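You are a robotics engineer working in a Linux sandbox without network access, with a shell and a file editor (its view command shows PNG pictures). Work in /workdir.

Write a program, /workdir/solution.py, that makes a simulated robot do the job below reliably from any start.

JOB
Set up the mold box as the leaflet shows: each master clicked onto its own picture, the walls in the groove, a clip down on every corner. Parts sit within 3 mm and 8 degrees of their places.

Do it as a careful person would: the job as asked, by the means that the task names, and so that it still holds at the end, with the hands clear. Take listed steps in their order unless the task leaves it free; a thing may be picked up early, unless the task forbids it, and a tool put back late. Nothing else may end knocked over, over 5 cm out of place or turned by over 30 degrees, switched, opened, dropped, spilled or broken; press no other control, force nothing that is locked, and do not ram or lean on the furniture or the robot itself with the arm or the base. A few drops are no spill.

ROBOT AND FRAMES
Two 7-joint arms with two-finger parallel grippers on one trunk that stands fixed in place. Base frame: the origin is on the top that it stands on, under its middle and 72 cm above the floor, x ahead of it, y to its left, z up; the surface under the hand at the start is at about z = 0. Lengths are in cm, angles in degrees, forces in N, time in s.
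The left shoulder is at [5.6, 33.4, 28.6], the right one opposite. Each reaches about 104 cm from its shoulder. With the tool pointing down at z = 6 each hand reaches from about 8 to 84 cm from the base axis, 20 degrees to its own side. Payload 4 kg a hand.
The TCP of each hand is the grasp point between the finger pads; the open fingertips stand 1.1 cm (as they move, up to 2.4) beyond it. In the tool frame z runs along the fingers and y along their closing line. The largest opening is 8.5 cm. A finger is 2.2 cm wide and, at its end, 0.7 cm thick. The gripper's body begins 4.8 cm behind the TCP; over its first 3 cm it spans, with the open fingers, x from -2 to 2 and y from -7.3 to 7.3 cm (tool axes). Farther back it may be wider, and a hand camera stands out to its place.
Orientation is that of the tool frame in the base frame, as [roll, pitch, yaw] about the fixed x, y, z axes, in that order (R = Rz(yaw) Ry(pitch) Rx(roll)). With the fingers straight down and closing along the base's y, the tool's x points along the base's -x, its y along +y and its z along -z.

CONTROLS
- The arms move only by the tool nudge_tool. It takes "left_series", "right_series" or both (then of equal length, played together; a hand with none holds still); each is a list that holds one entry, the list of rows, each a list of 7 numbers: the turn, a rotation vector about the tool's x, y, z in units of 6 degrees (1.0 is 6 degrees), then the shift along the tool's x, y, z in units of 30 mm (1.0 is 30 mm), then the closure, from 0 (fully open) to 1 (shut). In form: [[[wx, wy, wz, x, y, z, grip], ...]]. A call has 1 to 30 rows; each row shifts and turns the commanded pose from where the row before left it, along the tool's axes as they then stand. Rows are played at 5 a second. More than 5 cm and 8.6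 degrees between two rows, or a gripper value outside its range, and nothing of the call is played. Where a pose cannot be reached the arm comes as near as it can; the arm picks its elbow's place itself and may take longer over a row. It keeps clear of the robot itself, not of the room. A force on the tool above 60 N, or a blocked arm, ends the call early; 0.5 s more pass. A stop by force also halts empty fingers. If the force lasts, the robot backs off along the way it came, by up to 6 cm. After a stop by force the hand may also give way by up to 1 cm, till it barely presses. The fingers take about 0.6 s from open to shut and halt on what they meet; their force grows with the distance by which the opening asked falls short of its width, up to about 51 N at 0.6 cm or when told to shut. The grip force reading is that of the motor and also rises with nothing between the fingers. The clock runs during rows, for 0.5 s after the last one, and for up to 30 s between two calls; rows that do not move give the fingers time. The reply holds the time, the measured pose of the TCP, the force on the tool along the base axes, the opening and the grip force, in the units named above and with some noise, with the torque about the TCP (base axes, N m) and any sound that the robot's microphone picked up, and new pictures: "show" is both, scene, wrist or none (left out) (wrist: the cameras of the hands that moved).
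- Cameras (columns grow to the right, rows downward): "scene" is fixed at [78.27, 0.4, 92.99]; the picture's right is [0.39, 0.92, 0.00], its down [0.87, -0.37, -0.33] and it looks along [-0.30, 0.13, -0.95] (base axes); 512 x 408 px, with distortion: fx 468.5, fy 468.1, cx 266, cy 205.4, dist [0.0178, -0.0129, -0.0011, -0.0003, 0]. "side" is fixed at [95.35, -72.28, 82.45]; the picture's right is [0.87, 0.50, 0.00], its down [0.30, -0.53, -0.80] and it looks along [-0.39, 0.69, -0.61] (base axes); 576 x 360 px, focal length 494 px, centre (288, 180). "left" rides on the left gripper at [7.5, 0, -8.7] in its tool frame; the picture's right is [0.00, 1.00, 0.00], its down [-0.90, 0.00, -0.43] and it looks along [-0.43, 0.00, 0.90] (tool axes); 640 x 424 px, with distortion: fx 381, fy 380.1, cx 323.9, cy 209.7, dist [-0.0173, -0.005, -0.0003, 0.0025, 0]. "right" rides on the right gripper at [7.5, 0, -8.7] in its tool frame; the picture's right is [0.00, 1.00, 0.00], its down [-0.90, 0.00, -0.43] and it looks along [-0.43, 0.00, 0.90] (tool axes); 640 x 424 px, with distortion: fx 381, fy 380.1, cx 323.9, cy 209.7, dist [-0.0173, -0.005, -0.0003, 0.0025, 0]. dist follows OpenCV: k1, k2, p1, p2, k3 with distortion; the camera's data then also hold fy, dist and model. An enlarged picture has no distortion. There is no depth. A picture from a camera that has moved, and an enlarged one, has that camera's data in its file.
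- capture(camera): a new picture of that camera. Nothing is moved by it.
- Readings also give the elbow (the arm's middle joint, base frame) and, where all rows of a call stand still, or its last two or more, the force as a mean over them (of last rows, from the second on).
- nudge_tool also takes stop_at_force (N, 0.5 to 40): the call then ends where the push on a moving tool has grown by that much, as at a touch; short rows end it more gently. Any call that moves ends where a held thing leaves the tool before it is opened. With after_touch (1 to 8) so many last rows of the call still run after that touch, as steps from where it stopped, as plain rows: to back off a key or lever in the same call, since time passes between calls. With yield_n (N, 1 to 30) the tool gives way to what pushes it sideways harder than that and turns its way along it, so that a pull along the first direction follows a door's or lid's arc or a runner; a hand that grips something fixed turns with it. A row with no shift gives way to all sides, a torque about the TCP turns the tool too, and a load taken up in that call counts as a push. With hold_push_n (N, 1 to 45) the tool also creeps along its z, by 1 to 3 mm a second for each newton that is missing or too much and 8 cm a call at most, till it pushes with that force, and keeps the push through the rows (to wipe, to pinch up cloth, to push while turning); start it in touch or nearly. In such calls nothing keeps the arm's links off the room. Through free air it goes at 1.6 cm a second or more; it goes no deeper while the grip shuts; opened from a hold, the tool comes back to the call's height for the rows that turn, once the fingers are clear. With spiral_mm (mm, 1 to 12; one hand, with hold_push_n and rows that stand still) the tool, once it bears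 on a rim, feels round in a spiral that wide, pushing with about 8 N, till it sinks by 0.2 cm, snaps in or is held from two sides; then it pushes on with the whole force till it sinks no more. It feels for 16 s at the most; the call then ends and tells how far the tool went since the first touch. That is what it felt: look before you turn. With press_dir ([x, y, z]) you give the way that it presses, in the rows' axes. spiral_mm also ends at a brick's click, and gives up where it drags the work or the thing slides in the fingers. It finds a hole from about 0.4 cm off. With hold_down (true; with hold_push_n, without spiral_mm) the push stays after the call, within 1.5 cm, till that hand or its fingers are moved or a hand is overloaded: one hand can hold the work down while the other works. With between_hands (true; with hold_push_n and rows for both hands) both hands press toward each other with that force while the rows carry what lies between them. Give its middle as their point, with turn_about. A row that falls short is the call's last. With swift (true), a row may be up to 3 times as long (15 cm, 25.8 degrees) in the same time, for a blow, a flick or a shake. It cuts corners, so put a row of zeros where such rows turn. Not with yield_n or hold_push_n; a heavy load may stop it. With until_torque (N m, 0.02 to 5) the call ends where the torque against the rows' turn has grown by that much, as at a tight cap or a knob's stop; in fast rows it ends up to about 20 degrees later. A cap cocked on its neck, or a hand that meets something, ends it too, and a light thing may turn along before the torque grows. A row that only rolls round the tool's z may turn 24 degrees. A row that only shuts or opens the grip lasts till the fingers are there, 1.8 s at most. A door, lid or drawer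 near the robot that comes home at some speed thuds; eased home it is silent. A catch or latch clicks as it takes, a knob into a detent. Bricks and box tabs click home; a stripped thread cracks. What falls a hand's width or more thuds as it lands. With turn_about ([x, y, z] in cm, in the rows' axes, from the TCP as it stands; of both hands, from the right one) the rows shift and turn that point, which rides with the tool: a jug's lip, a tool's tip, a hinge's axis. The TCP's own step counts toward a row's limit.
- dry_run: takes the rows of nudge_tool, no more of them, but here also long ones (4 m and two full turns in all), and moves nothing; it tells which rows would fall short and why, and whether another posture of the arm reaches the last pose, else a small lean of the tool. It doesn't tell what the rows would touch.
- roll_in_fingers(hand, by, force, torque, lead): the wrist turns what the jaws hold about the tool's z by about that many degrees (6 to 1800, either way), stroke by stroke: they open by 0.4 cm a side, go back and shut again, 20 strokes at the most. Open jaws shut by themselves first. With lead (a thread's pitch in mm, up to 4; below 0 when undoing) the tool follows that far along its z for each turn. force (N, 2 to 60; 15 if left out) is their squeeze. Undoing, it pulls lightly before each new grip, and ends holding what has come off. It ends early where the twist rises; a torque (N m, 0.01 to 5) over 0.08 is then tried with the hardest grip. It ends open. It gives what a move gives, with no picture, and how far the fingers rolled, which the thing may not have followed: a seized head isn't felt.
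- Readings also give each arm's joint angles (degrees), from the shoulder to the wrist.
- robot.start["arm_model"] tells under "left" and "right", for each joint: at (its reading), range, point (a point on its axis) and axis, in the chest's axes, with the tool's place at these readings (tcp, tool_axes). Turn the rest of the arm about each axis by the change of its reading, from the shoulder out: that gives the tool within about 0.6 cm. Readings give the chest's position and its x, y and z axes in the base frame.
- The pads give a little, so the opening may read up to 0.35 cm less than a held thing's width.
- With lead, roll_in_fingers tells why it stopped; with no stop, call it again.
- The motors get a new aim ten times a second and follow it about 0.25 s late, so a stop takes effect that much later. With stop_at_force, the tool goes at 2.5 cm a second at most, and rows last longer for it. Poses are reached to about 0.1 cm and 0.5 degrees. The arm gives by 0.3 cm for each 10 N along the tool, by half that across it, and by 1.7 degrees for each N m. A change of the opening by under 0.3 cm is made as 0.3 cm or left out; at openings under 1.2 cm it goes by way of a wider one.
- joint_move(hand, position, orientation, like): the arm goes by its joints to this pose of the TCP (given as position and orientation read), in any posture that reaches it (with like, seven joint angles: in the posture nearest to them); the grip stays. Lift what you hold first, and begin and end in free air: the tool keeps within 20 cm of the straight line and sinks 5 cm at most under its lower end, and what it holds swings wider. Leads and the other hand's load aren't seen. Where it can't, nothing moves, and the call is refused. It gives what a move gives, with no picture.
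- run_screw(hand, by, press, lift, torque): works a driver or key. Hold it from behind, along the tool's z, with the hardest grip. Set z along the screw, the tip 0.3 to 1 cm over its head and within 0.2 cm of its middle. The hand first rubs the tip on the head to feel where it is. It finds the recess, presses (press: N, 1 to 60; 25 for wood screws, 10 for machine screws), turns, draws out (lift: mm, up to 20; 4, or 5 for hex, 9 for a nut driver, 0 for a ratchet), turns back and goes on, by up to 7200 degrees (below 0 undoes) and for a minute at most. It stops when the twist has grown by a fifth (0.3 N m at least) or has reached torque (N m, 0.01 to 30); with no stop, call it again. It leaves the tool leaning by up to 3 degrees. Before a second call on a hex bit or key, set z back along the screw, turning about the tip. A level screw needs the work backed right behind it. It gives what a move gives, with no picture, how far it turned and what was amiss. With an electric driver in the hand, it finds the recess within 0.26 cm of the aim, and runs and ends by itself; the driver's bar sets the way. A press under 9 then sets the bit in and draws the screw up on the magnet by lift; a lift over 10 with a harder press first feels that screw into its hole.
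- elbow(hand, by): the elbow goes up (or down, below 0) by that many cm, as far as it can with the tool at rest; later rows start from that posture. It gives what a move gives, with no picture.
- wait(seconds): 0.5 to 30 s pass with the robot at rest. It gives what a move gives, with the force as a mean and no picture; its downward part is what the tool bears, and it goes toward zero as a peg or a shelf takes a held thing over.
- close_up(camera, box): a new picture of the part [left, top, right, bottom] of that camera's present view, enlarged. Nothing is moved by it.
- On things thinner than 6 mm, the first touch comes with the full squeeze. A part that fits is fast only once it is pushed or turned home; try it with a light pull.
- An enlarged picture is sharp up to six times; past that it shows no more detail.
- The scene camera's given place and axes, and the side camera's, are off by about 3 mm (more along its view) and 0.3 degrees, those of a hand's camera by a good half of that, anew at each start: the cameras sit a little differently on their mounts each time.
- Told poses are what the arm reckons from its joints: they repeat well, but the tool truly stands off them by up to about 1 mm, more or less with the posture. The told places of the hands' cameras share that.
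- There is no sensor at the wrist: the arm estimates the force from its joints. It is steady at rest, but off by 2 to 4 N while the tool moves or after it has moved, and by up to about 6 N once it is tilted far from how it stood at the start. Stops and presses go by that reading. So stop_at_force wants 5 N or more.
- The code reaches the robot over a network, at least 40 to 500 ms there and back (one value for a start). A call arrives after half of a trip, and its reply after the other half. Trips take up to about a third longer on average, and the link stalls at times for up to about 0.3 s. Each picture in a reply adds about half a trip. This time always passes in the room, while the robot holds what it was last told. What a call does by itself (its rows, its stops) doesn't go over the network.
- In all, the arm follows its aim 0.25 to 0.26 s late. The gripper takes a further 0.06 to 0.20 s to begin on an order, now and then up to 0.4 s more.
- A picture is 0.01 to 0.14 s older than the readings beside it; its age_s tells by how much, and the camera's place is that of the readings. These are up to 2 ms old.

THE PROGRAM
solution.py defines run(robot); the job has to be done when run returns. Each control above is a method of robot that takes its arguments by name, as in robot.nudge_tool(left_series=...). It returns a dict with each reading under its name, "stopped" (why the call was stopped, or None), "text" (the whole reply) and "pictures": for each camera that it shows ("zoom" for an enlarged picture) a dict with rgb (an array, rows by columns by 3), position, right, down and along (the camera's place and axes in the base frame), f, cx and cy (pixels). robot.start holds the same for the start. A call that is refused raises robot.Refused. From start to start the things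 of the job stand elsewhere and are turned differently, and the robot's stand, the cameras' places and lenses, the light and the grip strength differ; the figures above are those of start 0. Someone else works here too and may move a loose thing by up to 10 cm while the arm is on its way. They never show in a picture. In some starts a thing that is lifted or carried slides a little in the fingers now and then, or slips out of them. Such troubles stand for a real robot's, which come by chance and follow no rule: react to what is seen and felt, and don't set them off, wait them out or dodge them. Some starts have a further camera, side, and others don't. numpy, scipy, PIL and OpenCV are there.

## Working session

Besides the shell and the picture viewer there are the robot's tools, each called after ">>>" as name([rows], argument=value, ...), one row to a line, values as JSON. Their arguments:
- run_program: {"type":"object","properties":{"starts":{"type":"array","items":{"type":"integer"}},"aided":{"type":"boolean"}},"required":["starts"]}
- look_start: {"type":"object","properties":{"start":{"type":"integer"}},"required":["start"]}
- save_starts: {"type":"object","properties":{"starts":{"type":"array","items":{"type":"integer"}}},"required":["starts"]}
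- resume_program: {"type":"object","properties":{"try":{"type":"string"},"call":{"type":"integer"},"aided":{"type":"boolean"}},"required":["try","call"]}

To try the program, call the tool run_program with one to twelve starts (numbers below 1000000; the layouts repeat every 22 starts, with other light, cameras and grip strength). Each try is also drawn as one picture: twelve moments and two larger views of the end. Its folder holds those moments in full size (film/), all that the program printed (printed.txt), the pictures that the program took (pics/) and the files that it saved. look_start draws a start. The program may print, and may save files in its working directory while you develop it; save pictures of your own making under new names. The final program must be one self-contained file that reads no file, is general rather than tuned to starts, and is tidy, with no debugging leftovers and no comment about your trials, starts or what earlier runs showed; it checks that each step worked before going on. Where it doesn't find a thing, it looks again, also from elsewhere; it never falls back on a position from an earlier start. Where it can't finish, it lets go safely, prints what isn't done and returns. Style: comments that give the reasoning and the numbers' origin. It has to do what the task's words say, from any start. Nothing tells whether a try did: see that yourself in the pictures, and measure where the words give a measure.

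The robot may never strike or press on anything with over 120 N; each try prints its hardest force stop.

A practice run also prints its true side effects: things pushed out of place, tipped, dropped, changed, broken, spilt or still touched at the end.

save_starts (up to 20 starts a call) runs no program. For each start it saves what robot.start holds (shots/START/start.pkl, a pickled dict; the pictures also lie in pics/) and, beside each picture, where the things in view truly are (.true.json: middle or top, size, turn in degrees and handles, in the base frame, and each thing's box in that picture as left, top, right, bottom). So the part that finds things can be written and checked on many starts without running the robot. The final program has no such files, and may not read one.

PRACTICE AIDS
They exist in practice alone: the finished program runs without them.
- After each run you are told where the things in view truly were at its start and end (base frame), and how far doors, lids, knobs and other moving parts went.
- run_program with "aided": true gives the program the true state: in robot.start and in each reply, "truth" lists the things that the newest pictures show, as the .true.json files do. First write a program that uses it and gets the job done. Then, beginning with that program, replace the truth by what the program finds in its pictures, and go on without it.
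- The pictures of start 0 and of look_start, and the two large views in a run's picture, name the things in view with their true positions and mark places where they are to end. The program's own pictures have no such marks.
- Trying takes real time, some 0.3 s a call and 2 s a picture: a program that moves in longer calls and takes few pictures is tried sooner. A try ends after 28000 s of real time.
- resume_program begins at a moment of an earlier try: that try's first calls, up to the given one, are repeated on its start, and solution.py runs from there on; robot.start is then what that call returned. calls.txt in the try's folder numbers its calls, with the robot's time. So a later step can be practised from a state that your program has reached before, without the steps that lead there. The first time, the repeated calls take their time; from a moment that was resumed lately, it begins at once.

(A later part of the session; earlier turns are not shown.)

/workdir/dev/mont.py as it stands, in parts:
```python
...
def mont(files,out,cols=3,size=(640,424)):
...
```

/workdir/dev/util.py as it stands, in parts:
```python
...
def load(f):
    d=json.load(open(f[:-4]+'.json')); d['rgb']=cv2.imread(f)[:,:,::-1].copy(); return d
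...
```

View /workdir/start0/pics/000_scene.png

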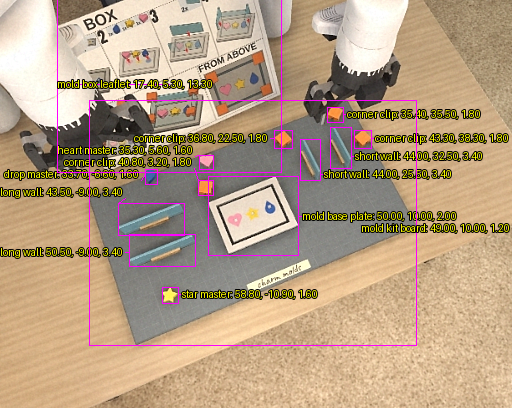

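```bash
cd /workdir; ls runs/003_start0/pics runs/005_start2/pics shots/0 shots/0/pics | head -100; cat runs/005_start2/printed.txt | head -40; cat dev/e1.py dev/e5.py; cat dev/mont.py
```

```text
runs/003_start0/pics:
000_left.json
000_left.png
000_right.json
000_right.png
000_scene.json
000_scene.png
000_side.json
000_side.png
001_zoom.json
001_zoom.png
002_zoom.json
002_zoom.png
003_zoom.json
003_zoom.png
004_zoom.json
004_zoom.png
005_zoom.json
005_zoom.png
006_zoom.json
006_zoom.png
007_zoom.json
007_zoom.png
008_zoom.json
008_zoom.png
009_zoom.json
009_zoom.png

runs/005_start2/pics:
000_left.json
000_left.png
000_right.json
000_right.png
000_scene.json
000_scene.png
000_side.json
000_side.png
002_right.json
002_right.png
003_zoom.json
003_zoom.png
006_zoom.json
006_zoom.png
007_right.json
007_right.png
008_zoom.json
008_zoom.png
009_zoom.json
009_zoom.png
010_zoom.json
010_zoom.png
011_zoom.json
011_zoom.png
012_zoom.json
012_zoom.png
014_zoom.json
014_zoom.png
017_zoom.json
017_zoom.png
019_right.json
019_right.png

shots/0:
pics
start.pkl

shots/0/pics:
000_left.json
000_left.png
000_left.true.json
000_right.json
000_right.png
000_right.true.json
000_scene.json
000_scene.png
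000_scene.true.json
000_side.json
000_side.png
000_side.true.json
[{'name': 'long wall', 'centre': [50.5, -19.0, 3.4], 'size': [12.5, 0.5, 4.8], 'yaw': 90.0, 'tilt': 0, 'foot_top_z': [1.0, 5.8]}, {'name': 'long wall', 'centre': [43.5, -19.0, 3.4], 'size': [12.5, 0.5, 4.8], 'yaw': 90.0, 'tilt': 0, 'foot_top_z': [1.0, 5.8]}]
move left [40 35 30] err [-0.09  0.02  0.  ] [-0.1 -0.   0.1] F [0.7, -1.4, 2.2] w 8.52 0.1 t 1.9 J [-45.6, 9.5, -48.4, 101.0, 7.4, 72.8, 175.3] {}
move right [70.21  1.6   6.52] err [-7.7  -6.24  5.55] [-0.2 -6.6 -0.1] F [-0.1, 0.0, 0.7] w 8.52 0.1 t 4.9 J [22.3, 79.8, -45.4, 3.1, 36.6, 115.1, 152.8] {}
time: 4.9
left_position: [39.92, 34.97, 29.99]
left_orientation: [180.0, 0.0, -179.9]
left_wrist_force: [1.2, -1.3, 2.2]
left_torque: [0.21, 0.21, -0.01]
left_gripper_width: 8.52
left_grip_force: 0.1
left_joint angles: [-45.3, 9.5, -48.2, 101.0, 7.4, 72.8, 175.1]
left_elbow: [9.99, 38.11, 70.2]
right_position: [62.51, -4.64, 12.07]
right_orientation: [-179.8, -18.9, 179.8]
right_wrist_force: [-0.1, 0.0, 0.7]
right_torque: [-0.17, 0.19, -0.08]
right_gripper_width: 8.52
right_grip_force: 0.1
right_joint angles: [22.3, 79.8, -45.4, 3.1, 36.6, 115.1, 152.8]
right_elbow: [44.49, -17.99, 36.49]
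right hand out of reach, approached as far as the arm can: row 9 (row 9: joint 4, 6 at its end (1 is at the shoulder); short by 0.3 cm and 0.0 degrees)
right joints allow a turn about the tool's z of: [320.0, -20.0]
chest position: [0.0, 0.0, 28.58]
chest axes: [[1.0, 0.0, 0.0], [0.0, 1.0, 0.0], [0.0, 0.0, 1.0]]
dict_keys(['stopped', 'text', 'time', 'left_position', 'left_orientation', 'left_wrist_force', 'left_torque', 'left_gripper_width', 'left_grip_force', 'left_joint angles', 'left_elbow', 'right_position', 'right_orientation', 'right_wrist_force', 'right_torque', 'right_gripper_width', 'right_grip_force', 'right_joint angles', 'right_elbow', 'right hand out of reach, approached as far as the arm can', "right joints allow a turn about the tool's z of", 'chest position', 'chest axes', 'truth', 'pictures'])
move right [67.8   1.6   6.34] err [-0.13  0.06  0.06] [0.3 0.4 0.1] F [0.3, -0.6, -0.2] w 8.52 0.1 t 6.5 J [21.4, 75.2, -43.4, 26.8, 41.3, 85.0, 140.6] {}
move right [53.01  0.   10.92] err [ 0.09 -0.03 -0.03] [-0.1 -0.5  0. ] F [0.6, 0.6, 1.0] w 8.52 0.1 t 8.0 J [16.9, 71.3, -48.8, 37.7, 28.4, 100.6, 135.0] {}
move right [44.11  2.2   7.72] err [-0.05  0.   -0.01] [-0.3 -0.2  0.1] F [1.1, -0.2, 0.7] w 8.52 0.0 t 9.9 J [14.3, 67.2, -52.0, 62.4, 28.0, 84.4, 123.0] {}
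move right [41.27  2.2   8.44] err [-0.01  0.04  0.01] [ 0.3  0.5 -0. ] F [0.6, -1.2, -0.6] w 8.52 0.0 t 11.4 J [17.8, 49.6, -46.6, 92.0, 40.7, 56.8, 102.5] {}
grip right 1.0 0.0 33.3 [0.6, -1.3, -0.3] [41.28, 2.24, 8.45]
grip right 0.8 1.68 0.0 [0.6, -1.3, -0.3] [41.28, 2.24, 8.45]
grip right 0.6 3.41 0.1 [0.7, -1.3, -0.3] [41.28, 2.24, 8.44]
grip right 0.4 5.08 0.1 [0.7, -1.3, -0.3] [41.28, 2.24, 8.44]
grip right 0.2 6.8 0.0 [0.6, -1.3, -0.3] [41.28, 2.24, 8.44]
grip right 0 8.48 0.0 [0.7, -1.3, -0.3] [41.28, 2.24, 8.44]
def run(robot):
    x=X(robot); s=robot.start
    print(s['truth'] if not isinstance(s['truth'],list) else s['truth'][:2])
    T=s['truth']
    drop=truth(s,'drop')[0]; plate=truth(s,'plate')[0]
    h='right'
    x.move('left',[40,35,30],down(0))
    # camera looking straight down
    Rv=down(0)@Ry(25.55)
    P=np.array(drop['centre'])
    r=x.move(h,look_pose(P,Rv,17),Rv,show='wrist'); print(r['text']); print(r.keys())
    x.zoom(h,P,2.2)
    R=down(0)
    x.move(h,look_pose(P,R,16),R); x.zoom(h,P,2.2)
    P=np.array(plate['centre']); 
    x.move(h,look_pose(P,Rv,20),Rv,show='wrist'); x.zoom(h,P,7)
    for dy in (-3.6,0,3.6): x.zoom(h,P+[0,dy,0.3],2.2)
    x.zoom(h,P+[4,6,0.3],2.2)
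    P=np.array(truth(s,'clip')[0]['centre'])
    x.move(h,look_pose(P,Rv,17),Rv); x.zoom(h,P,2.2)
    x.move(h,look_pose(P,R,17),R); x.zoom(h,P,2.2)
    x.grip(h,1.0); robot.capture(camera=h)
    for g in (0.8,0.6,0.4,0.2,0): x.grip(h,g)
def cam_pose(P,along,up,dist):
    a=np.array(along,float); a/=np.linalg.norm(a); d=-np.array(up,float); d-=a*(d@a); d/=np.linalg.norm(d); r=np.cross(d,a)
    C=np.array([[0,1,0],[-.9022,0,-.4314],[-.4314,0,.9022]])
    R=np.array([r,d,a]).T@C
    return look_pose(P,R,dist),R
def extra(r): return [l for l in r['text'].split('\n') if not l.startswith(('left_','right_','time','chest','right joints','left joints'))]
def rep(tag,r,h): print('  ',tag,r[h+'_position'],r[h+'_wrist_force'],r[h+'_torque'],r[h+'_gripper_width'],extra(r))
def step_down(x,h,n,dz,fmax=45):
    for i in range(n):
        r=x.play(h,[[0,0,0,0,0,dz/3,x.g[h]],[0,0,0,0,0,0,x.g[h]],[0,0,0,0,0,0,x.g[h]]]); rep('',r,h)
        if r[h+'_wrist_force'][2]>fmax: break
def near(x,name,P):
    return min(truth(x.last,name),key=lambda t:np.linalg.norm(np.array(t['centre'][:2])-P[:2]))
def go(x,h,p,R,g=None,**k):
    x.move(h,p,R,g,**k)
    for i in range(3):
        if np.linalg.norm(x.pose(h)[0]-p)<.07: break
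        x.move(h,p,R)
def run(robot):
    import builtins
    x=X(robot); s=robot.start
    h='right'
    x.move('left',[40,40,30],down(0))
    name='star'; t=truth(s,name)[0]
    for i in range(2):
        x.move(h,[*t['centre'][:2],10],down(t['yaw']-180),0.5,show='wrist'); t=truth(x.last,name)[0]
    a=np.radians(t['yaw']); P=np.array(t['centre'])-.15*np.array([-np.sin(a),np.cos(a),0])
    R=down(t['yaw']-180); go(x,h,[P[0],P[1],1.25+2.4],R,0.5,step=2)
    x.grip(h,1.); x.zoom(h,P,2.2); x.move(h,[P[0],P[1],14],R)
    x.move(h,[50,-10,25],down(-90)); x.move(h,[50,-10,25],down(0))
    Rh=Rx(90)@down(0); x.move(h,[50,-5,25],Rh)
    Q=np.array([50,-3,25]); p,R=cam_pose(Q,[0,-1,0],[0,0,1],19)
    x.move('left',p,R); x.zoom('left',Q,2.2); x.move('left',[45,30,30],down(0))
    x.move(h,[50,-10,25],down(0))
    R=down(-90); G=np.array([50,0,0.])
    x.move(h,G+[0,0,9],R); go(x,h,G+[0,0,2.4+2.65+0.8],R); x.zoom(h,G+[0,0,3.5],2.5)
    step_down(x,h,22,0.15); x.zoom(h,G+[0,0,3.5],2.5)
    x.grip(h,.55); x.move(h,G+[0,0,14],R); x.move(h,G+[0,0,12],R,show='wrist'); x.zoom(h,G+[0,0,3],2.5); print(truth(x.last,name),truth(x.last,'plate'))
    for name,P,off,yaw,h in (('long',[50.5,-19],[4.25,0],-90,'right'),('long',[43.5,-19],[-4.25,0],-90,'right'),('short',[44,15.5],[0,-6],0,'right')):
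        R=down(yaw); x.move(h,[*P,14],R,.7,show='wrist'); P=np.array(near(x,name,np.array(P))['centre'])
        x.zoom(h,P,7)
        go(x,h,[P[0],P[1],6.2],R,step=2); x.grip(h,1.); x.move(h,[P[0],P[1],9],R,step=1); x.move(h,[P[0],P[1],14],R)
        p,Rr=x.pose(h); x.zoom(h,p+Rr@[4.5 if name=='long' else 3,0,.4],2.);x.zoom(h,p+Rr@[6.25 if name=='long' else 3.95,0,.4],1.)
        x.move(h,[50+off[0],off[1],14],R,show='wrist'); G=np.array(truth(x.last,'plate')[0]['centre'][:2])+off; print('plate',G-off)
        go(x,h,[*G,2.4+5.2+.3],R,step=2); x.zoom(h,[*G,2.4],6); step_down(x,h,14,.2,30)
        x.grip(h,.75); x.move(h,[*G,17],R); x.move(h,[*G,14],R,show='wrist'); print(near(x,name,G))
    h='right'; t=truth(s,'clip')[0]
    for i in range(2):
        yaw=t['yaw']%90-90; x.move(h,[*t['centre'][:2],14],down(yaw),0.5,show='wrist'); t=near(x,'clip',np.array(t['centre']))
    P=np.array(t['centre']); R=down(yaw); go(x,h,[P[0],P[1],2.6-.55+2.4],R,step=2); x.grip(h,1.); x.move(h,[P[0],P[1],14],R)
    R=down(-90); x.move(h,[54,-6,14],R,show='wrist'); G=np.array(truth(x.last,'plate')[0]['centre'][:2])+[4.25,-6]
    go(x,h,[*G,6.4+1.05+2.4+.3],R,step=2); x.zoom(h,[*G,6.4],3); step_down(x,h,25,.15,42); x.zoom(h,[*G,6.4],3)
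    x.grip(h,.55); x.move(h,[*G,20],R); x.move(h,[*G,16],R,show='wrist'); print(near(x,'clip',G)); x.zoom(h,[*G,6.4],3)
import cv2,sys,numpy as np
def mont(files,out,cols=3,size=(640,424)):
    ims=[]
    for f in files:
        im=cv2.imread(f) if isinstance(f,str) else f
        s=min(size[0]/im.shape[1],size[1]/im.shape[0])
        im=cv2.resize(im,None,fx=s,fy=s,interpolation=cv2.INTER_CUBIC if s>1 else cv2.INTER_AREA)
        c=np.zeros((size[1],size[0],3),np.uint8); c[:im.shape[0],:im.shape[1]]=im[:size[1],:size[0]]
        if isinstance(f,str): cv2.putText(c,f.split('/')[-1][:-4],(3,14),0,0.5,(0,255,255),1)
        ims.append(c)
    while len(ims)%cols: ims.append(np.zeros_like(ims[0]))
    cv2.imwrite(out,np.vstack([np.hstack(ims[i:i+cols]) for i in range(0,len(ims),cols)]))
if __name__=='__main__':
    w=int(sys.argv[3])
    mont(sys.argv[4:],sys.argv[1],int(sys.argv[2]),(w,int(w*424/640)))
```

```bash
cd /workdir; python dev/mont.py view/a.png 3 640 runs/003_start0/pics/00[1-9]_zoom.png; python - <<'E'
import sys; sys.path.insert(0,'dev')
from mont import mont
mont([f'shots/{i}/pics/000_scene.png' for i in range(22)],'view/b.png',6,(340,271))
E
cat shots/1/pics/000_scene.true.json | head -c 1500; cat dev/summ2.py
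```

```text
{"time_s": 0.0, "things": [{"name": "long wall", "centre": [50.5, -9.0, 3.4], "size": [12.5, 0.5, 4.8], "yaw": 90.0, "tilt": 0, "foot_top_z": [1.0, 5.8], "box": [167, 167, 223, 185]}, {"name": "long wall", "centre": [43.5, -9.0, 3.4], "size": [12.5, 0.5, 4.8], "yaw": 90.0, "tilt": 0, "foot_top_z": [1.0, 5.8], "box": [174, 140, 228, 159]}, {"name": "short wall", "centre": [44.0, 25.5, 3.4], "size": [7.9, 0.5, 4.8], "yaw": 180.0, "tilt": 0, "foot_top_z": [1.0, 5.8], "box": [343, 155, 352, 194]}, {"name": "short wall", "centre": [44.0, 32.5, 3.4], "size": [7.9, 0.5, 4.8], "yaw": 180.0, "tilt": 0, "foot_top_z": [1.0, 5.8], "box": [373, 159, 382, 199]}, {"name": "corner clip", "centre": [37.1, 16.1, 1.8], "size": [2.6, 2.6, 1.6], "yaw": -34.0, "tilt": 0, "foot_top_z": [1.0, 2.6], "box": [303, 138, 318, 153]}, {"name": "corner clip", "centre": [56.3, 37.4, 1.8], "size": [2.6, 2.6, 1.6], "yaw": 81.0, "tilt": 0, "foot_top_z": [1.0, 2.6], "box": [386, 227, 401, 242]}, {"name": "corner clip", "centre": [56.6, 22.8, 1.8], "size": [2.6, 2.6, 1.6], "yaw": 50.0, "tilt": 0, "foot_top_z": [1.0, 2.6], "box": [320, 217, 337, 234]}, {"name": "corner clip", "centre": [38.7, 20.8, 1.8], "size": [2.6, 2.6, 1.6], "yaw": 15.0, "tilt": 0, "foot_top_z": [1.0, 2.6], "box": [323, 148, 335, 160]}, {"name": "heart master", "centre": [66.0, 4.4, 1.1], "size": [2.9, 2.8, 1.1], "yaw": -79.0, "tilt": 27, "foot_top_z": [0.0, 2.3], "box": [233, 247, 247, 260]}, {"name": "star master", "centre": [62.2, -5.3, 1.6import json,pickle,glob,os,sys
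import numpy as np
for s in range(22):
    T=[]
    for c in ['scene','side','left','right']:
        f=f'shots/{s}/pics/000_{c}.true.json'
        if os.path.exists(f):
            for x in json.load(open(f))['things']:
                if not any(y['name']==x['name'] and y['centre']==x['centre'] for y in T): T.append(x)
    p=[x for x in T if 'plate' in x['name']][0]
    a=np.radians(p['yaw']); R=np.array([[np.cos(a),np.sin(a)],[-np.sin(a),np.cos(a)]])
    print(s,len(T),' | '.join(f"{x['name'].split()[0] if 'master' in x['name'] else x['name'].split()[-1]} {np.round(R@(np.array(x['centre'][:2])-p['centre'][:2]),1)} z{x['foot_top_z'][0]} t{x['tilt']}" for x in T if 'clip' in x['name'] or 'master' in x['name']or 'leaflet' in x['name']))
```

View /workdir/view/a.png

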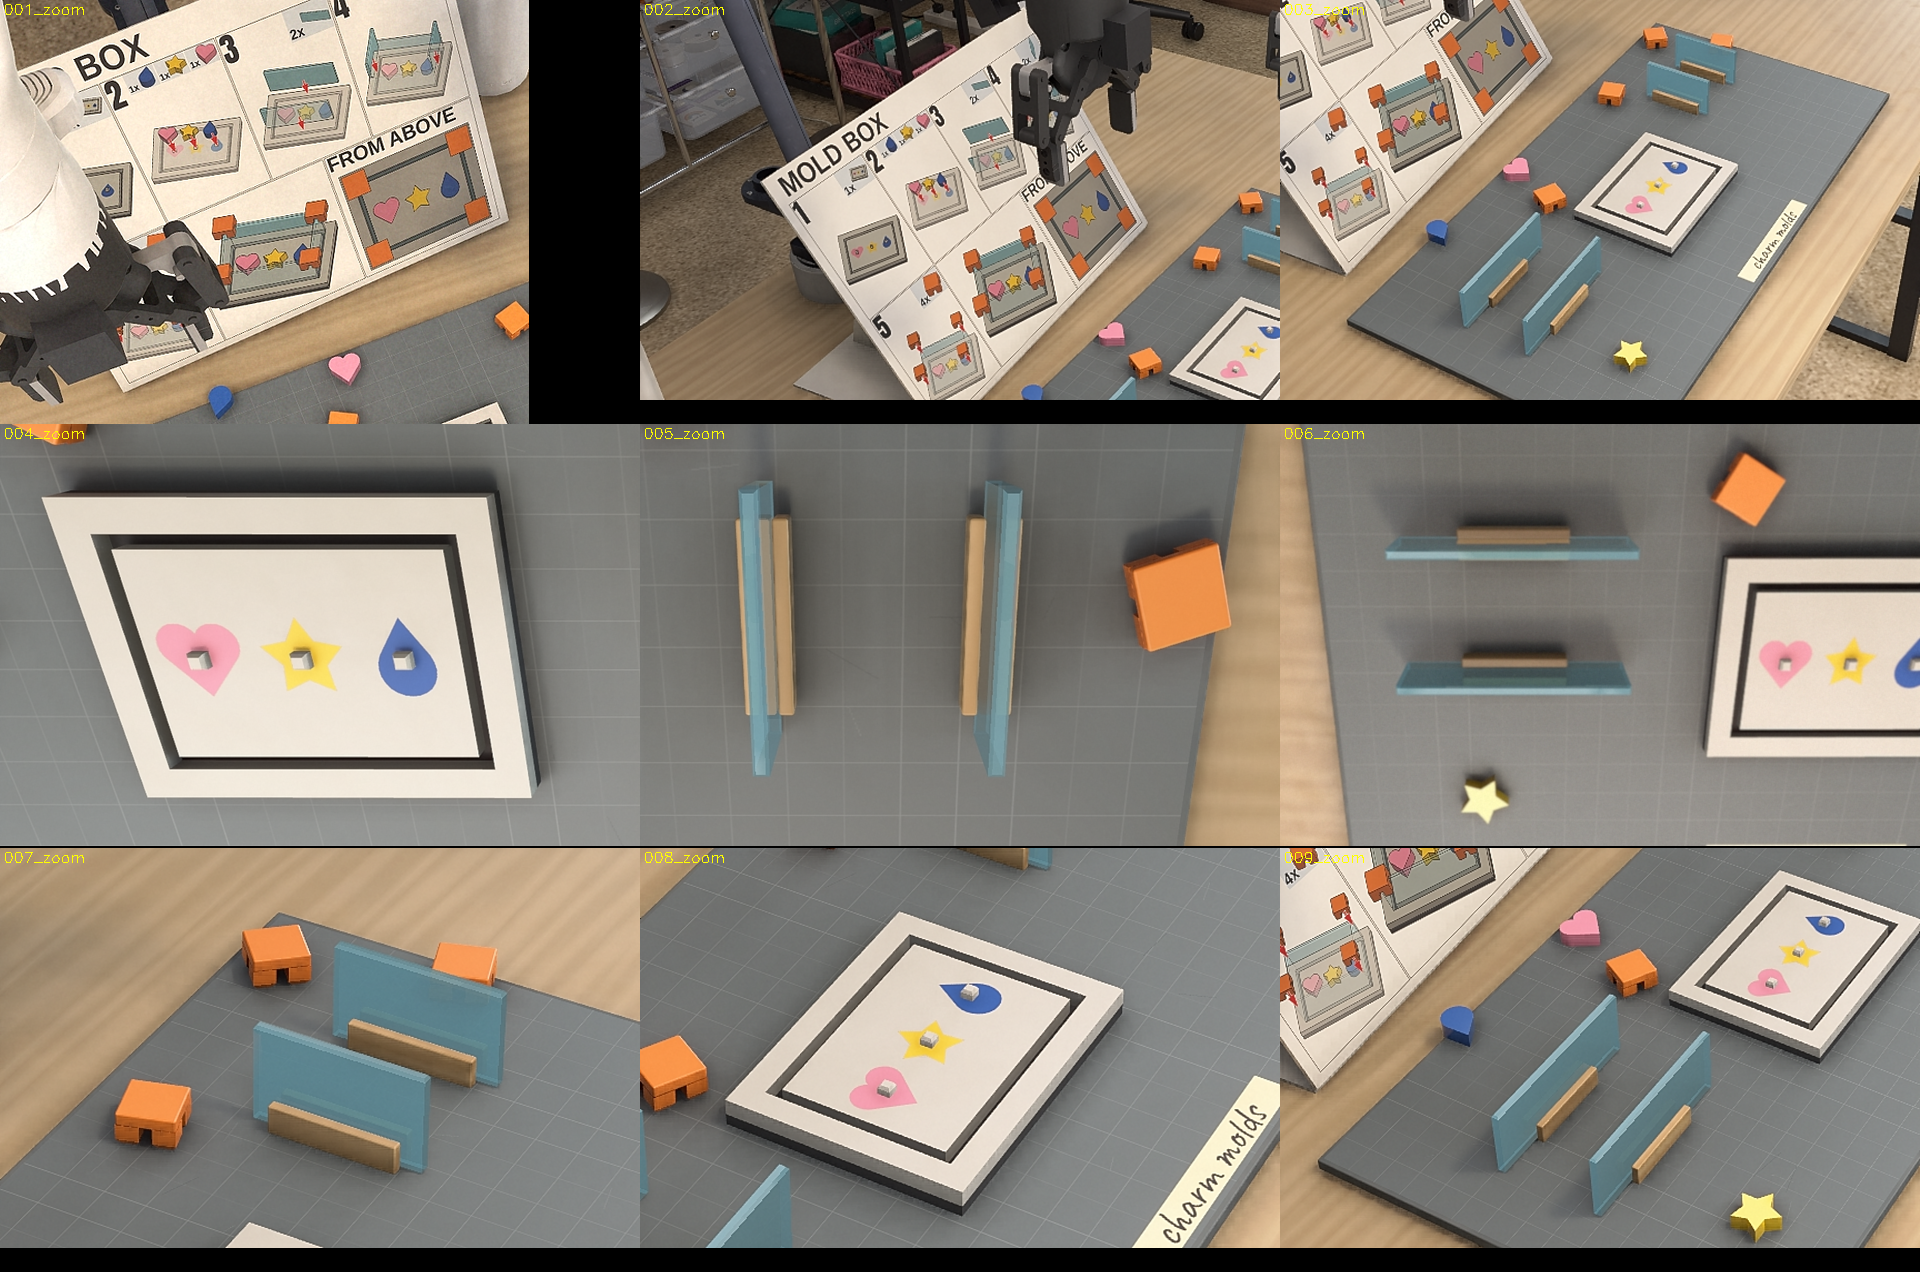

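View /workdir/view/b.png

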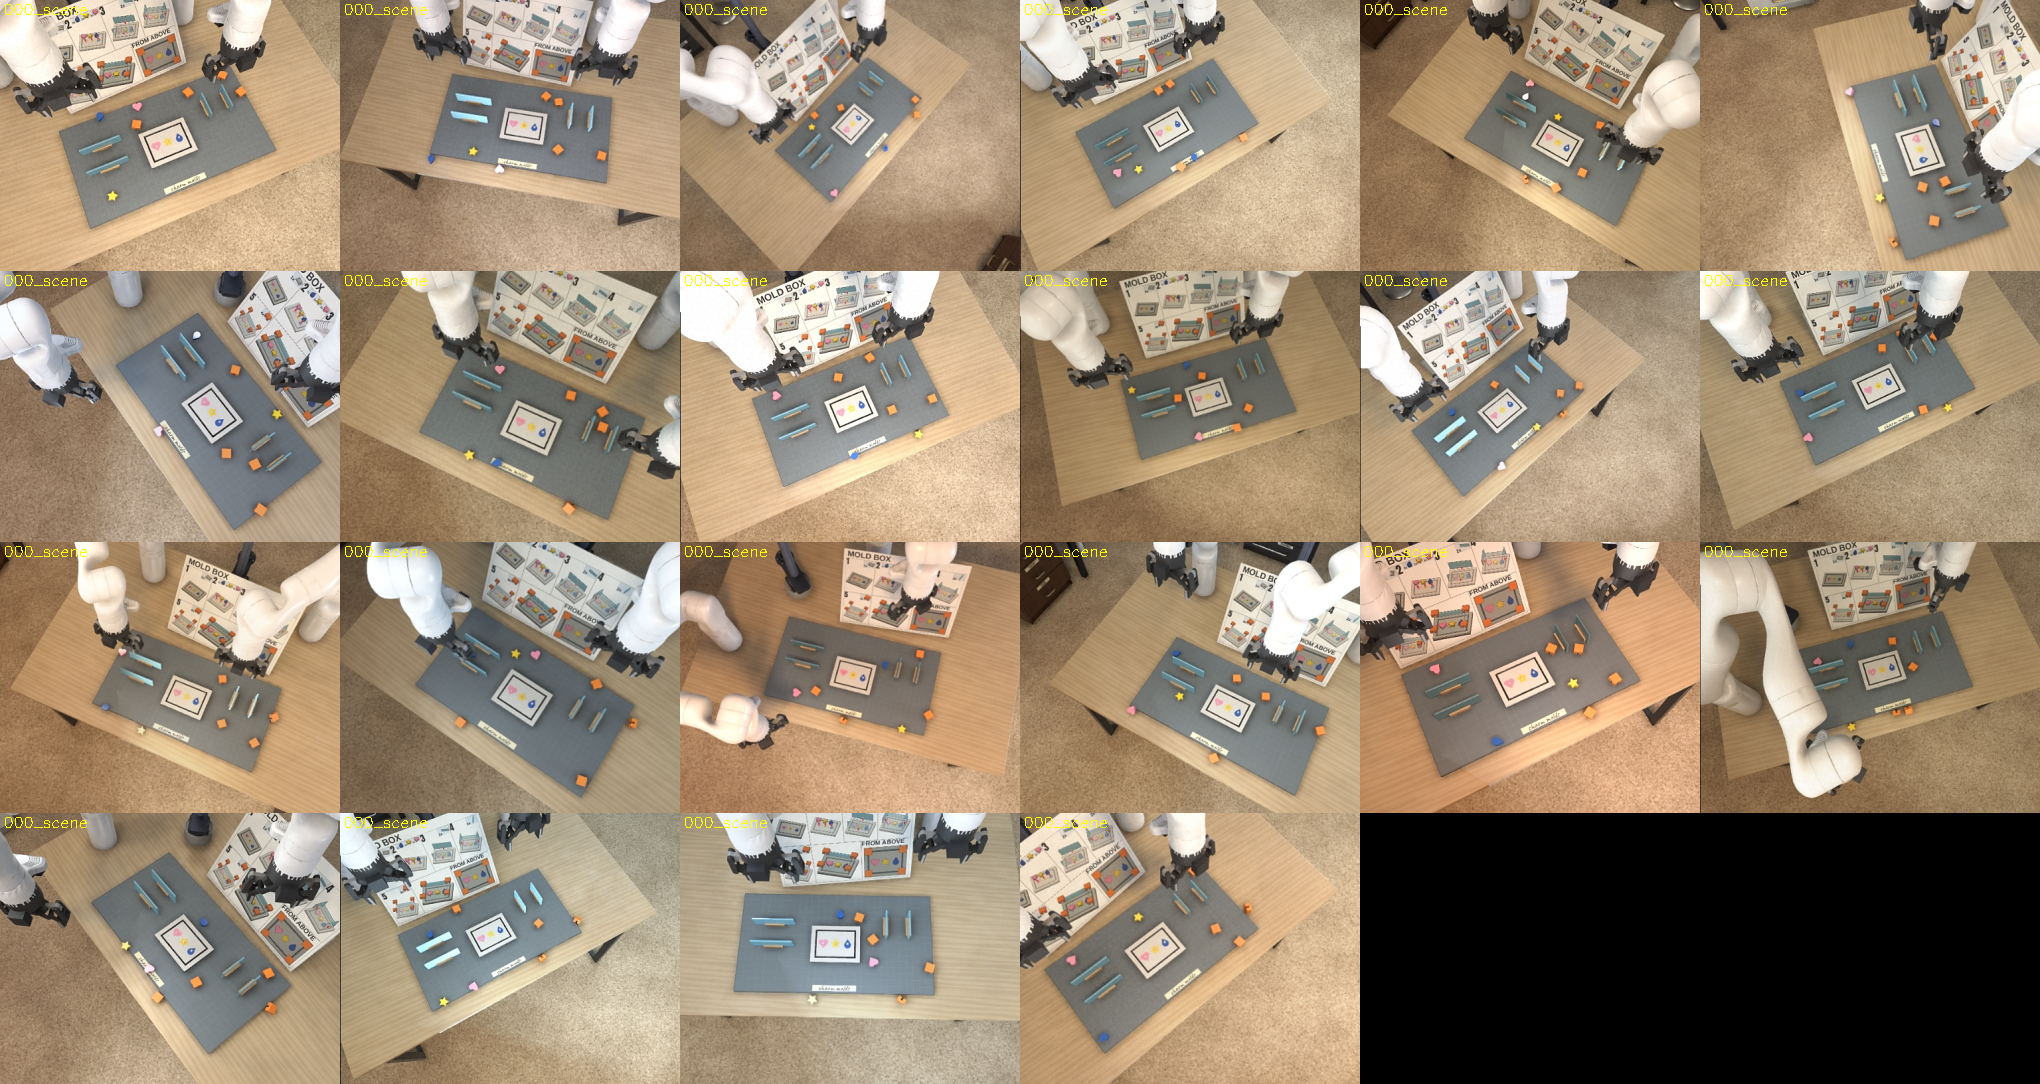

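```bash
cd /workdir; python - <<'E'
import pickle,json,os,numpy as np
s=pickle.load(open('shots/2/start.pkl','rb'))
print(s.keys())
for h in ('left','right'):
    print(h,s['arm_model'][h])
print({k:{a:(b if a!='rgb' else b.shape) for a,b in v.items()} for k,v in s['pictures'].items()})
for i in range(22):
    s=pickle.load(open(f'shots/{i}/start.pkl','rb'))
    T=json.load(open(f'shots/{i}/pics/000_scene.true.json'))['things']
    L=[t for t in T if 'leaflet' in t['name']]
    print(i,s['left_position'],s['right_position'],np.round(s['left_orientation'][2]),np.round(s['right_orientation'][2]),s['chest position'],[(l['centre'],l['yaw']) for l in L])
E
grep -h "^move" runs/009_start2/printed.txt | cut -c1-200 | head -40
```

```text
dict_keys(['stopped', 'text', 'time', 'left_position', 'left_orientation', 'left_wrist_force', 'left_torque', 'left_gripper_width', 'left_grip_force', 'left_joint angles', 'left_elbow', 'right_position', 'right_orientation', 'right_wrist_force', 'right_torque', 'right_gripper_width', 'right_grip_force', 'right_joint angles', 'right_elbow', 'chest position', 'chest axes', 'pictures', 'arm_model'])
left {'at': [-2.57, 18.52, -37.09, 90.05, 11.42, 75.27, 143.93], 'range': [[-175.0, 175.0], [-126.0, 126.0], [-175.0, 175.0], [2.0, 145.0], [-175.0, 175.0], [-117.0, 117.0], [-175.0, 175.0]], 'point': [[6.0, 33.0, -12.83], [5.98, 33.54, 0.0], [12.62, 34.47, 19.95], [18.95, 34.25, 40.02], [34.92, 21.87, 34.85], [43.2, 15.84, 32.15], [43.19, 15.82, 15.41]], 'axis': [[0.0, 0.0, -1.0], [-0.0448, 0.999, 0.0], [0.3173, 0.0142, 0.9482], [0.5355, 0.8225, -0.1915], [0.7824, -0.5685, -0.2542], [0.5878, 0.809, -0.0001], [0.0, -0.0001, -1.0]], 'slides': [False, False, False, False, False, False, False], 'tcp': [43.19, 15.82, 1.2], 'tool_axes': [[-1.0, -0.0012, 0.0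], [-0.0012, 1.0, -0.0001], [0.0, -0.0001, -1.0]]}
right {'at': [-35.68, 21.47, -70.96, 100.33, 21.09, 73.47, 139.82], 'range': [[-175.0, 175.0], [-126.0, 126.0], [-175.0, 175.0], [2.0, 145.0], [-175.0, 175.0], [-117.0, 117.0], [-175.0, 175.0]], 'point': [[6.0, -33.0, -12.83], [5.69, -33.44, 0.0], [11.57, -38.45, 19.58], [17.49, -42.44, 39.38], [32.41, -29.03, 33.67], [40.14, -22.46, 30.66], [40.12, -22.43, 13.92]], 'axis': [[0.0, 0.0, 1.0], [0.5833, 0.8123, 0.0], [-0.2973, 0.2135, -0.9306], [-0.5243, 0.7781, 0.346], [-0.7317, -0.6195, 0.2844], [-0.6459, 0.7634, 0.0011], [0.0006, -0.001, 1.0]], 'slides': [False, False, False, False, False, False, False], 'tcp': [40.12, -22.41, -0.29], 'tool_axes': [[-1.0, -0.001, 0.0006], [-0.001, 1.0, 0.001], [-0.0006, 0.001, -1.0]]}
{'scene': {'position': array([ 72.94, -24.32,  98.23]), 'right': array([0.7533, 0.6576, 0.    ]), 'down': array([ 0.6311, -0.723 , -0.281 ]), 'along': array([-0.1848,  0.2117, -0.9597]), 'f': 358.5, 'cx': 266.0, 'cy': 205.4, 'fy': 358.2, 'dist': array([ 0.0178, -0.0129, -0.0011, -0.0003,  0.    ]), 'model': 'radial', 'age_s': 0.049, 'rgb': (408, 512, 3)}, 'right': {'position': array([ 32.67, -22.35,  37.06]), 'right': array([-1.7e-03,  1.0e+00, -5.0e-04]), 'down': array([0.9028, 0.0017, 0.4301]), 'along': array([ 4.301e-01,  2.000e-04, -9.028e-01]), 'f': 381.0, 'cx': 323.9, 'cy': 209.7, 'fy': 380.1, 'dist': array([-0.0173, -0.005 , -0.0003,  0.0025,  0.    ]), 'model': 'radial', 'age_s': 0.041, 'rgb': (424, 640, 3)}, 'left': {'position': array([35.62, 15.76, 38.47]), 'right': array([-0.0016,  1.    , -0.0017]), 'down': array([0.9027, 0.0022, 0.4303]), 'along': array([ 4.303e-01, -8.000e-04, -9.027e-01]), 'f': 381.0, 'cx': 323.9, 'cy': 209.7, 'fy': 380.1, 'dist': array([-0.0173, -0.005 , -0.0003,  0.0025,  0.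    ]), 'model': 'radial', 'age_s': 0.048, 'rgb': (424, 640, 3)}, 'side': {'position': array([91.13, 42.65, 83.82]), 'right': array([-0.811,  0.585,  0.   ]), 'down': array([ 0.4643,  0.6437, -0.6084]), 'along': array([-0.3559, -0.4934, -0.7936]), 'f': 426.8, 'cx': 288.0, 'cy': 180.0, 'age_s': 0.03, 'rgb': (360, 576, 3)}}
0 [46.15, 28.7, 25.43] [45.25, -8.33, 35.61] -180.0 180.0 [0.01, -0.01, 28.6] [([17.4, 5.3, 13.3], 94.0)]
1 [46.88, 27.48, 32.55] [44.01, -13.35, 27.17] 180.0 180.0 [-0.01, 0.02, 28.58] [([19.4, 4.2, 13.3], 86.0)]
2 [43.21, 15.85, 29.79] [40.13, -22.4, 28.3] -180.0 -180.0 [0.0, 0.0, 28.58] [([19.5, 5.5, 13.3], 93.0)]
3 [42.62, 17.34, 30.4] [43.83, -13.88, 35.39] 180.0 180.0 [0.0, 0.0, 28.59] [([18.0, 2.3, 13.3], 87.0)]
4 [52.09, 27.89, 29.21] [43.86, -13.97, 35.05] -180.0 -180.0 [-0.0, 0.0, 28.56] [([16.4, 2.7, 13.3], 89.0)]
5 [46.68, 27.81, 29.73] [45.17, -8.47, 30.65] -180.0 -180.0 [-0.01, -0.0, 28.58] [([21.0, -0.1, 13.3], 89.0)]
6 [42.91, 16.48, 31.38] [49.97, -33.56, 24.51] 180.0 180.0 [0.01, 0.0, 28.58] [([20.0, 21.9, 13.3], 42.0)]
7 [50.81, 35.45, 28.86] [45.11, -8.9, 27.18] 180.0 -180.0 [0.0, 0.01, 28.58] [([17.0, 4.8, 13.3], 88.0)]
8 [42.82, 16.79, 29.32] [43.44, -15.04, 33.95] -180.0 180.0 [0.01, -0.01, 28.58] [([20.1, 6.3, 13.3], 93.0)]
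9 [43.39, 15.23, 26.68] [46.7, -27.78, 32.19] -180.0 -180.0 [-0.0, -0.02, 28.57] [([17.0, 2.7, 13.3], 91.0)]
10 [53.49, 9.37, 27.25] [45.8, -29.32, 28.56] 180.0 180.0 [-0.0, 0.0, 28.58] [([17.8, 0.7, 13.3], 94.0)]
11 [54.07, 5.61, 33.11] [45.48, -29.77, 31.49] -180.0 180.0 [0.0, 0.01, 28.6] [([20.2, 3.4, 13.3], 91.0)]
12 [44.19, 12.73, 28.87] [49.62, -22.13, 26.07] -180.0 -180.0 [0.02, -0.01, 28.6] [([18.7, 3.8, 13.3], 86.0)]
13 [38.53, 25.03, 34.9] [53.45, -9.26, 25.8] -180.0 180.0 [-0.01, -0.0, 28.57] [([18.7, 0.9, 13.3], 93.0)]
14 [41.61, 19.63, 35.68] [49.92, -33.54, 24.42] 180.0 180.0 [0.01, 0.01, 28.58] [([26.9, 29.0, 13.3], 50.0)]
15 [45.48, 6.84, 26.94] [37.66, -26.42, 33.51] -180.0 -180.0 [-0.0, -0.01, 28.58] [([17.1, 4.8, 13.3], 92.0)]
16 [52.44, 34.93, 26.81] [43.95, -13.53, 29.51] -180.0 -180.0 [-0.01, 0.03, 28.58] [([20.9, 1.3, 13.3], 91.0)]
17 [50.14, 20.98, 26.22] [49.95, -33.5, 24.44] 180.0 -180.0 [-0.0, 0.0, 28.59] [([25.5, 27.2, 13.3], 45.0)]
18 [41.98, 18.78, 32.36] [49.85, -33.57, 24.4] -180.0 -180.0 [0.0, -0.02, 28.57] [([25.4, 25.9, 13.3], 43.0)]
19 [42.69, 17.02, 34.24] [40.95, -21.01, 34.92] 180.0 -180.0 [-0.0, 0.01, 28.58] [([20.9, -7.2, 13.3], 88.0)]
20 [38.02, 25.86, 32.25] [44.48, -11.99, 33.55] 180.0 180.0 [0.01, 0.01, 28.58] [([18.5, 2.0, 13.3], 96.0)]
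21 [47.85, 25.72, 27.44] [44.72, -10.49, 32.67] -180.0 180.0 [0.0, -0.01, 28.58] [([18.2, 2.6, 13.3], 96.0)]
move left [40 40 30] err [-0.04 -0.01  0.04] [-0.1 -0.1  0.1] F [0.9, -0.6, 0.8] w 8.52 0.1 t 2.4 J [-64.8, 15.7, -66.2, 99.6, 14.8, 74.4, 175.2] {}
move right [ 37.9 -12.5  10. ] err [-0.01  0.02  0.  ] [-0.3  0.2 -0. ] F [0.5, -0.7, 1.2] w 4.24 0.1 t 5.0 J [-11.2, 51.0, -72.1, 114.4, 57.3, 61.7, 170.7] {}
move right [ 37.9 -12.5  10. ] err [ 0.05 -0.08  0.  ] [ 0.1 -0.3 -0.1] F [1.0, -1.4, 0.3] w 4.24 0.1 t 5.8 J [-11.6, 50.8, -72.1, 115.0, 57.7, 61.0, 170.4] {}
move right [ 37.75 -12.47   3.65] err [-0.09  0.06 -0.02] [-0.3  0.3 -0.1] F [0.7, -0.5, 1.0] w 4.24 0.1 t 7.3 J [-7.0, 56.5, -64.1, 117.6, 66.5, 54.9, 163.9] {}
move right [ 37.75 -12.47   3.65] err [ 0.01 -0.06 -0.02] [ 0.2 -0.2 -0.1] F [-0.8, 0.0, 0.2] w 4.24 0.0 t 8.0 J [-7.4, 56.3, -64.0, 118.1, 67.2, 54.3, 163.5] {}
move right [ 37.75 -12.47  14.  ] err [ 0.06 -0.01  0.09] [0.2 0.2 0. ] F [-0.6, -1.0, -0.8] w 2.83 41.3 t 11.1 J [-14.8, 51.4, -81.2, 111.9, 55.1, 69.6, 171.3] {}
move right [ 50 -10  25] err [-0.04  0.08  0.01] [0.1 0.1 0.4] F [-0.6, -1.2, -0.5] w 2.12 33.1 t 16.3 J [4.0, 33.8, -40.6, 79.0, 21.8, 75.2, 45.2] {}
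move right [ 50 -10  25] err [-0.01 -0.08 -0.03] [ 0.  -0.  -0.2] F [0.2, 0.0, 0.2] w 2.12 32.6 t 19.3 J [-5.3, 41.7, -62.9, 78.8, 36.8, 81.1, 123.1] {}
move right [50 -5 25] err [ 0.07 -0.07  0.03] [ 0.3 -0.1 -0.2] F [-1.6, 0.2, -2.8] w 2.12 33.1 t 22.3 J [-44.5, 104.8, -97.0, 106.1, 29.5, 31.7, 160.2] {}
move left [50.    4.92 21.99] err [ 0.02 -0.04 -0.04] [-0.   0.3  0. ] F [2.1, -3.0, 1.1] w 8.52 0.1 t 26.2 J [-37.8, 100.7, -62.5, 98.0, -48.4, 55.4, 153.8] {}
move left [45 30 30] err [-0.08  0.    0.02] [-0.  -0.1 -0.1] F [2.3, 0.0, 0.9] w 8.52 0.0 t 30.4 J [-39.6, 22.1, -61.6, 92.8, 19.9, 77.0, 155.3] {}
move right [ 50 -10  25] err [0.01 0.07 0.09] [-0.1 -0.1 -0. ] F [1.1, 0.4, -0.4] w 2.08 32.7 t 33.5 J [-5.6, 42.7, -64.9, 78.5, 38.5, 82.3, 121.9] {}
move right [50.  0.  9.] err [ 0.   -0.01 -0.08] [-0.   0.1  0.1] F [0.7, -0.5, -0.2] w 2.08 32.9 t 36.5 J [18.7, 49.9, -33.8, 80.5, 29.8, 58.6, 31.6] {}
move right [50.    0.    5.85] err [0.   0.07 0.  ] [0.1 0.  0.2] F [0.0, -0.4, 1.6] w 2.08 32.8 t 37.2 J [18.8, 52.6, -33.5, 81.7, 32.1, 55.3, 29.9] {}
move right [50.    0.    5.85] err [ 0.01 -0.08  0.  ] [-0.2 -0.2 -0.1] F [0.4, -0.6, 0.0] w 2.08 33.0 t 38.0 J [19.0, 52.4, -33.2, 81.9, 32.2, 55.2, 29.4] {}
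move right [50.    0.    5.85] err [-0.08  0.   -0.03] [-0.2 -0.1 -0.1] F [0.5, -0.2, -0.1] w 2.08 32.9 t 38.8 J [19.1, 52.5, -33.2, 82.0, 32.2, 55.2, 29.3] {}
move right [50.    0.    5.85] err [0.04 0.01 0.  ] [ 0.2  0.2 -0.1] F [-0.1, -0.6, 0.3] w 2.08 32.6 t 39.6 J [18.7, 52.7, -33.5, 81.7, 31.9, 55.3, 29.9] {}
move right [50.  0. 14.] err [-0.11 -0.24 -2.43] [0.1 0.7 0. ] F [0.9, 1.0, -0.6] w 3.83 0.0 t 69.6 J [17.6, 48.1, -35.4, 78.9, 28.5, 62.4, 32.6] {}
move right [50.  0. 12.] err [0.05 0.04 0.09] [-0.  -0.1 -0. ] F [-0.6, -1.1, 0.5] w 3.87 0.1 t 70.4 J [18.2, 47.6, -35.2, 78.6, 28.7, 62.6, 32.3] {}
move right [ 50.5 -19.   14. ] err [-0.03 -0.05 -0.02] [ 0.2 -0.1  0.1] F [0.6, 0.1, 0.4] w 2.56 0.2 t 72.1 J [-7.5, 37.6, -39.0, 96.1, 27.4, 56.1, 48.8] {}
move right [ 50.5 -19.    6.2] err [-0.01  0.03 -0.03] [-0.4 -0.   0.1] F [-0.3, 0.2, 0.9] w 2.56 0.1 t 73.7 J [-3.5, 44.4, -33.4, 100.1, 33.0, 45.8, 44.0] {}
move right [ 50.5 -19.    9. ] err [-0.01  0.02  0.06] [0.2 0.  0.1] F [0.7, -0.5, 0.0] w 0.0 33.2 t 76.6 J [-5.3, 41.7, -35.6, 99.0, 30.6, 49.3, 46.2] {}
move right [ 50.5 -19.   14. ] err [-0.04  0.05  0.05] [ 0.1 -0.1  0.1] F [0.7, 0.3, -0.5] w 0.0 33.9 t 77.8 J [-7.0, 37.4, -38.4, 95.9, 26.9, 56.1, 49.1] {}
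move right [54.25  0.   14.  ] err [ 0.03 -0.04 -0.1 ] [ 0.  -0.   0.1] F [0.3, -0.8, 0.4] w 0.0 33.8 t 79.8 J [18.0, 50.1, -34.2, 68.7, 27.5, 69.0, 38.0] {}
move right [55.25  0.2   7.9 ] err [0.02 0.01 0.04] [ 0.   0.1 -0. ] F [0.1, 1.0, 1.3] w 0.0 33.4 t 81.2 J [18.7, 55.2, -32.2, 69.5, 29.3, 63.2, 37.3] {}
move right [55.25  0.2  17.  ] err [ 0.04  0.02 -0.06] [ 0.   0.1 -0. ] F [0.9, -0.1, 0.4] w 2.08 0.1 t 101.8 J [18.5, 49.7, -34.6, 63.3, 26.7, 74.4, 39.8] {}
move right [55.25  0.2  14.  ] err [-0.07  0.    0.16] [ 0.   0.1 -0. ] F [1.0, -0.2, 0.1] w 2.08 0.0 t 103.4 J [18.4, 51.1, -33.9, 65.9, 27.3, 70.6, 39.0] {}
move right [ 43.5 -19.   14. ] err [-0.11  0.03 -0.05] [-0.  -0.3 -0.1] F [0.8, -0.5, 0.0] w 2.6 0.1 t 105.4 J [-7.6, 30.4, -39.8, 109.0, 25.5, 49.4, 44.6] {}
move right [ 43.5 -19.    6.2] err [ 0.09  0.02 -0.03] [-0.1  0.1 -0.1] F [0.7, -0.8, 0.8] w 2.6 0.0 t 107.0 J [-2.1, 38.5, -32.6, 113.0, 33.1, 38.0, 38.3] {}
move right [ 43.5 -19.    6.2] err [ 0.02 -0.05  0.  ] [-0.1  0.  -0.1] F [0.4, -0.1, 0.2] w 2.6 0.1 t 107.7 J [-2.2, 38.4, -32.5, 113.3, 33.2, 37.8, 38.2] {}
move right [ 43.5 -19.    9. ] err [-0.06  0.03  0.06] [-0.1 -0.1 -0.1] F [0.2, 0.6, -1.3] w 0.48 38.7 t 110.7 J [-4.2, 35.3, -35.4, 112.0, 30.1, 42.1, 40.7] {}
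move right [ 43.5 -19.   14. ] err [-0.04 -0.02 -0.04] [ 0.3 -0.  -0.1] F [0.8, -0.4, -1.7] w 0.48 39.1 t 111.8 J [-7.9, 30.5, -39.7, 108.8, 24.8, 49.5, 45.5] {}
move right [45.75  0.   14.  ] err [ 0.   -0.01 -0.11] [-0.   0.2  0.3] F [0.7, -0.4, 0.9] w 0.48 39.5 t 113.7 J [18.8, 42.7, -36.3, 85.1, 27.1, 61.3, 29.3] {}
move right [46.75  0.2   7.9 ] err [-0.06 -0.02 -0.01] [-0.3 -0.1 -0.1] F [0.8, 0.6, 0.0] w 0.48 38.9 t 115.2 J [20.5, 48.0, -33.0, 86.7, 30.2, 54.4, 27.2] {}
move right [46.75  0.2  17.  ] err [-0.01 -0.14 -1.76] [-0.2  0.2 -0.1] F [0.4, 0.2, 0.2] w 2.08 0.2 t 136.4 J [19.0, 42.5, -35.6, 82.1, 25.9, 64.0, 30.9] {}
move right [46.75  0.2  14.  ] err [0.01 0.   0.11] [0.4 0.1 0.3] F [-0.2, -0.6, 1.1] w 2.08 0.1 t 137.9 J [18.9, 43.2, -35.5, 83.3, 26.4, 61.7, 30.9] {}
move right [44.  15.5 14. ] err [ 0.04  0.02 -0.04] [-0.4  0.2  0. ] F [0.6, -1.1, 0.7] w 2.6 0.1 t 140.9 J [32.3, 59.5, -52.0, 58.4, 43.6, 79.6, 104.6] {}
move right [44.  15.5  6.2] err [ 0.06  0.02 -0.03] [ 0.4 -0.  -0.2] F [-0.1, -0.2, 1.5] w 2.6 0.0 t 142.5 J [31.7, 64.1, -49.2, 64.3, 46.3, 69.7, 101.7] {}
move right [44.  15.5  6.2] err [-0.04 -0.05  0.  ] [-0.  -0.3 -0.2] F [0.4, 0.1, 0.9] w 2.6 0.0 t 143.3 J [31.9, 63.9, -49.0, 64.5, 46.4, 69.9, 101.3] {}
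move right [44.  15.5  9. ] err [-0.09  0.    0.04] [-0.3  0.2  0.4] F [0.7, -0.5, -1.3] w 0.48 38.7 t 146.2 J [32.2, 62.3, -49.8, 62.2, 44.9, 73.6, 103.3] {}
```

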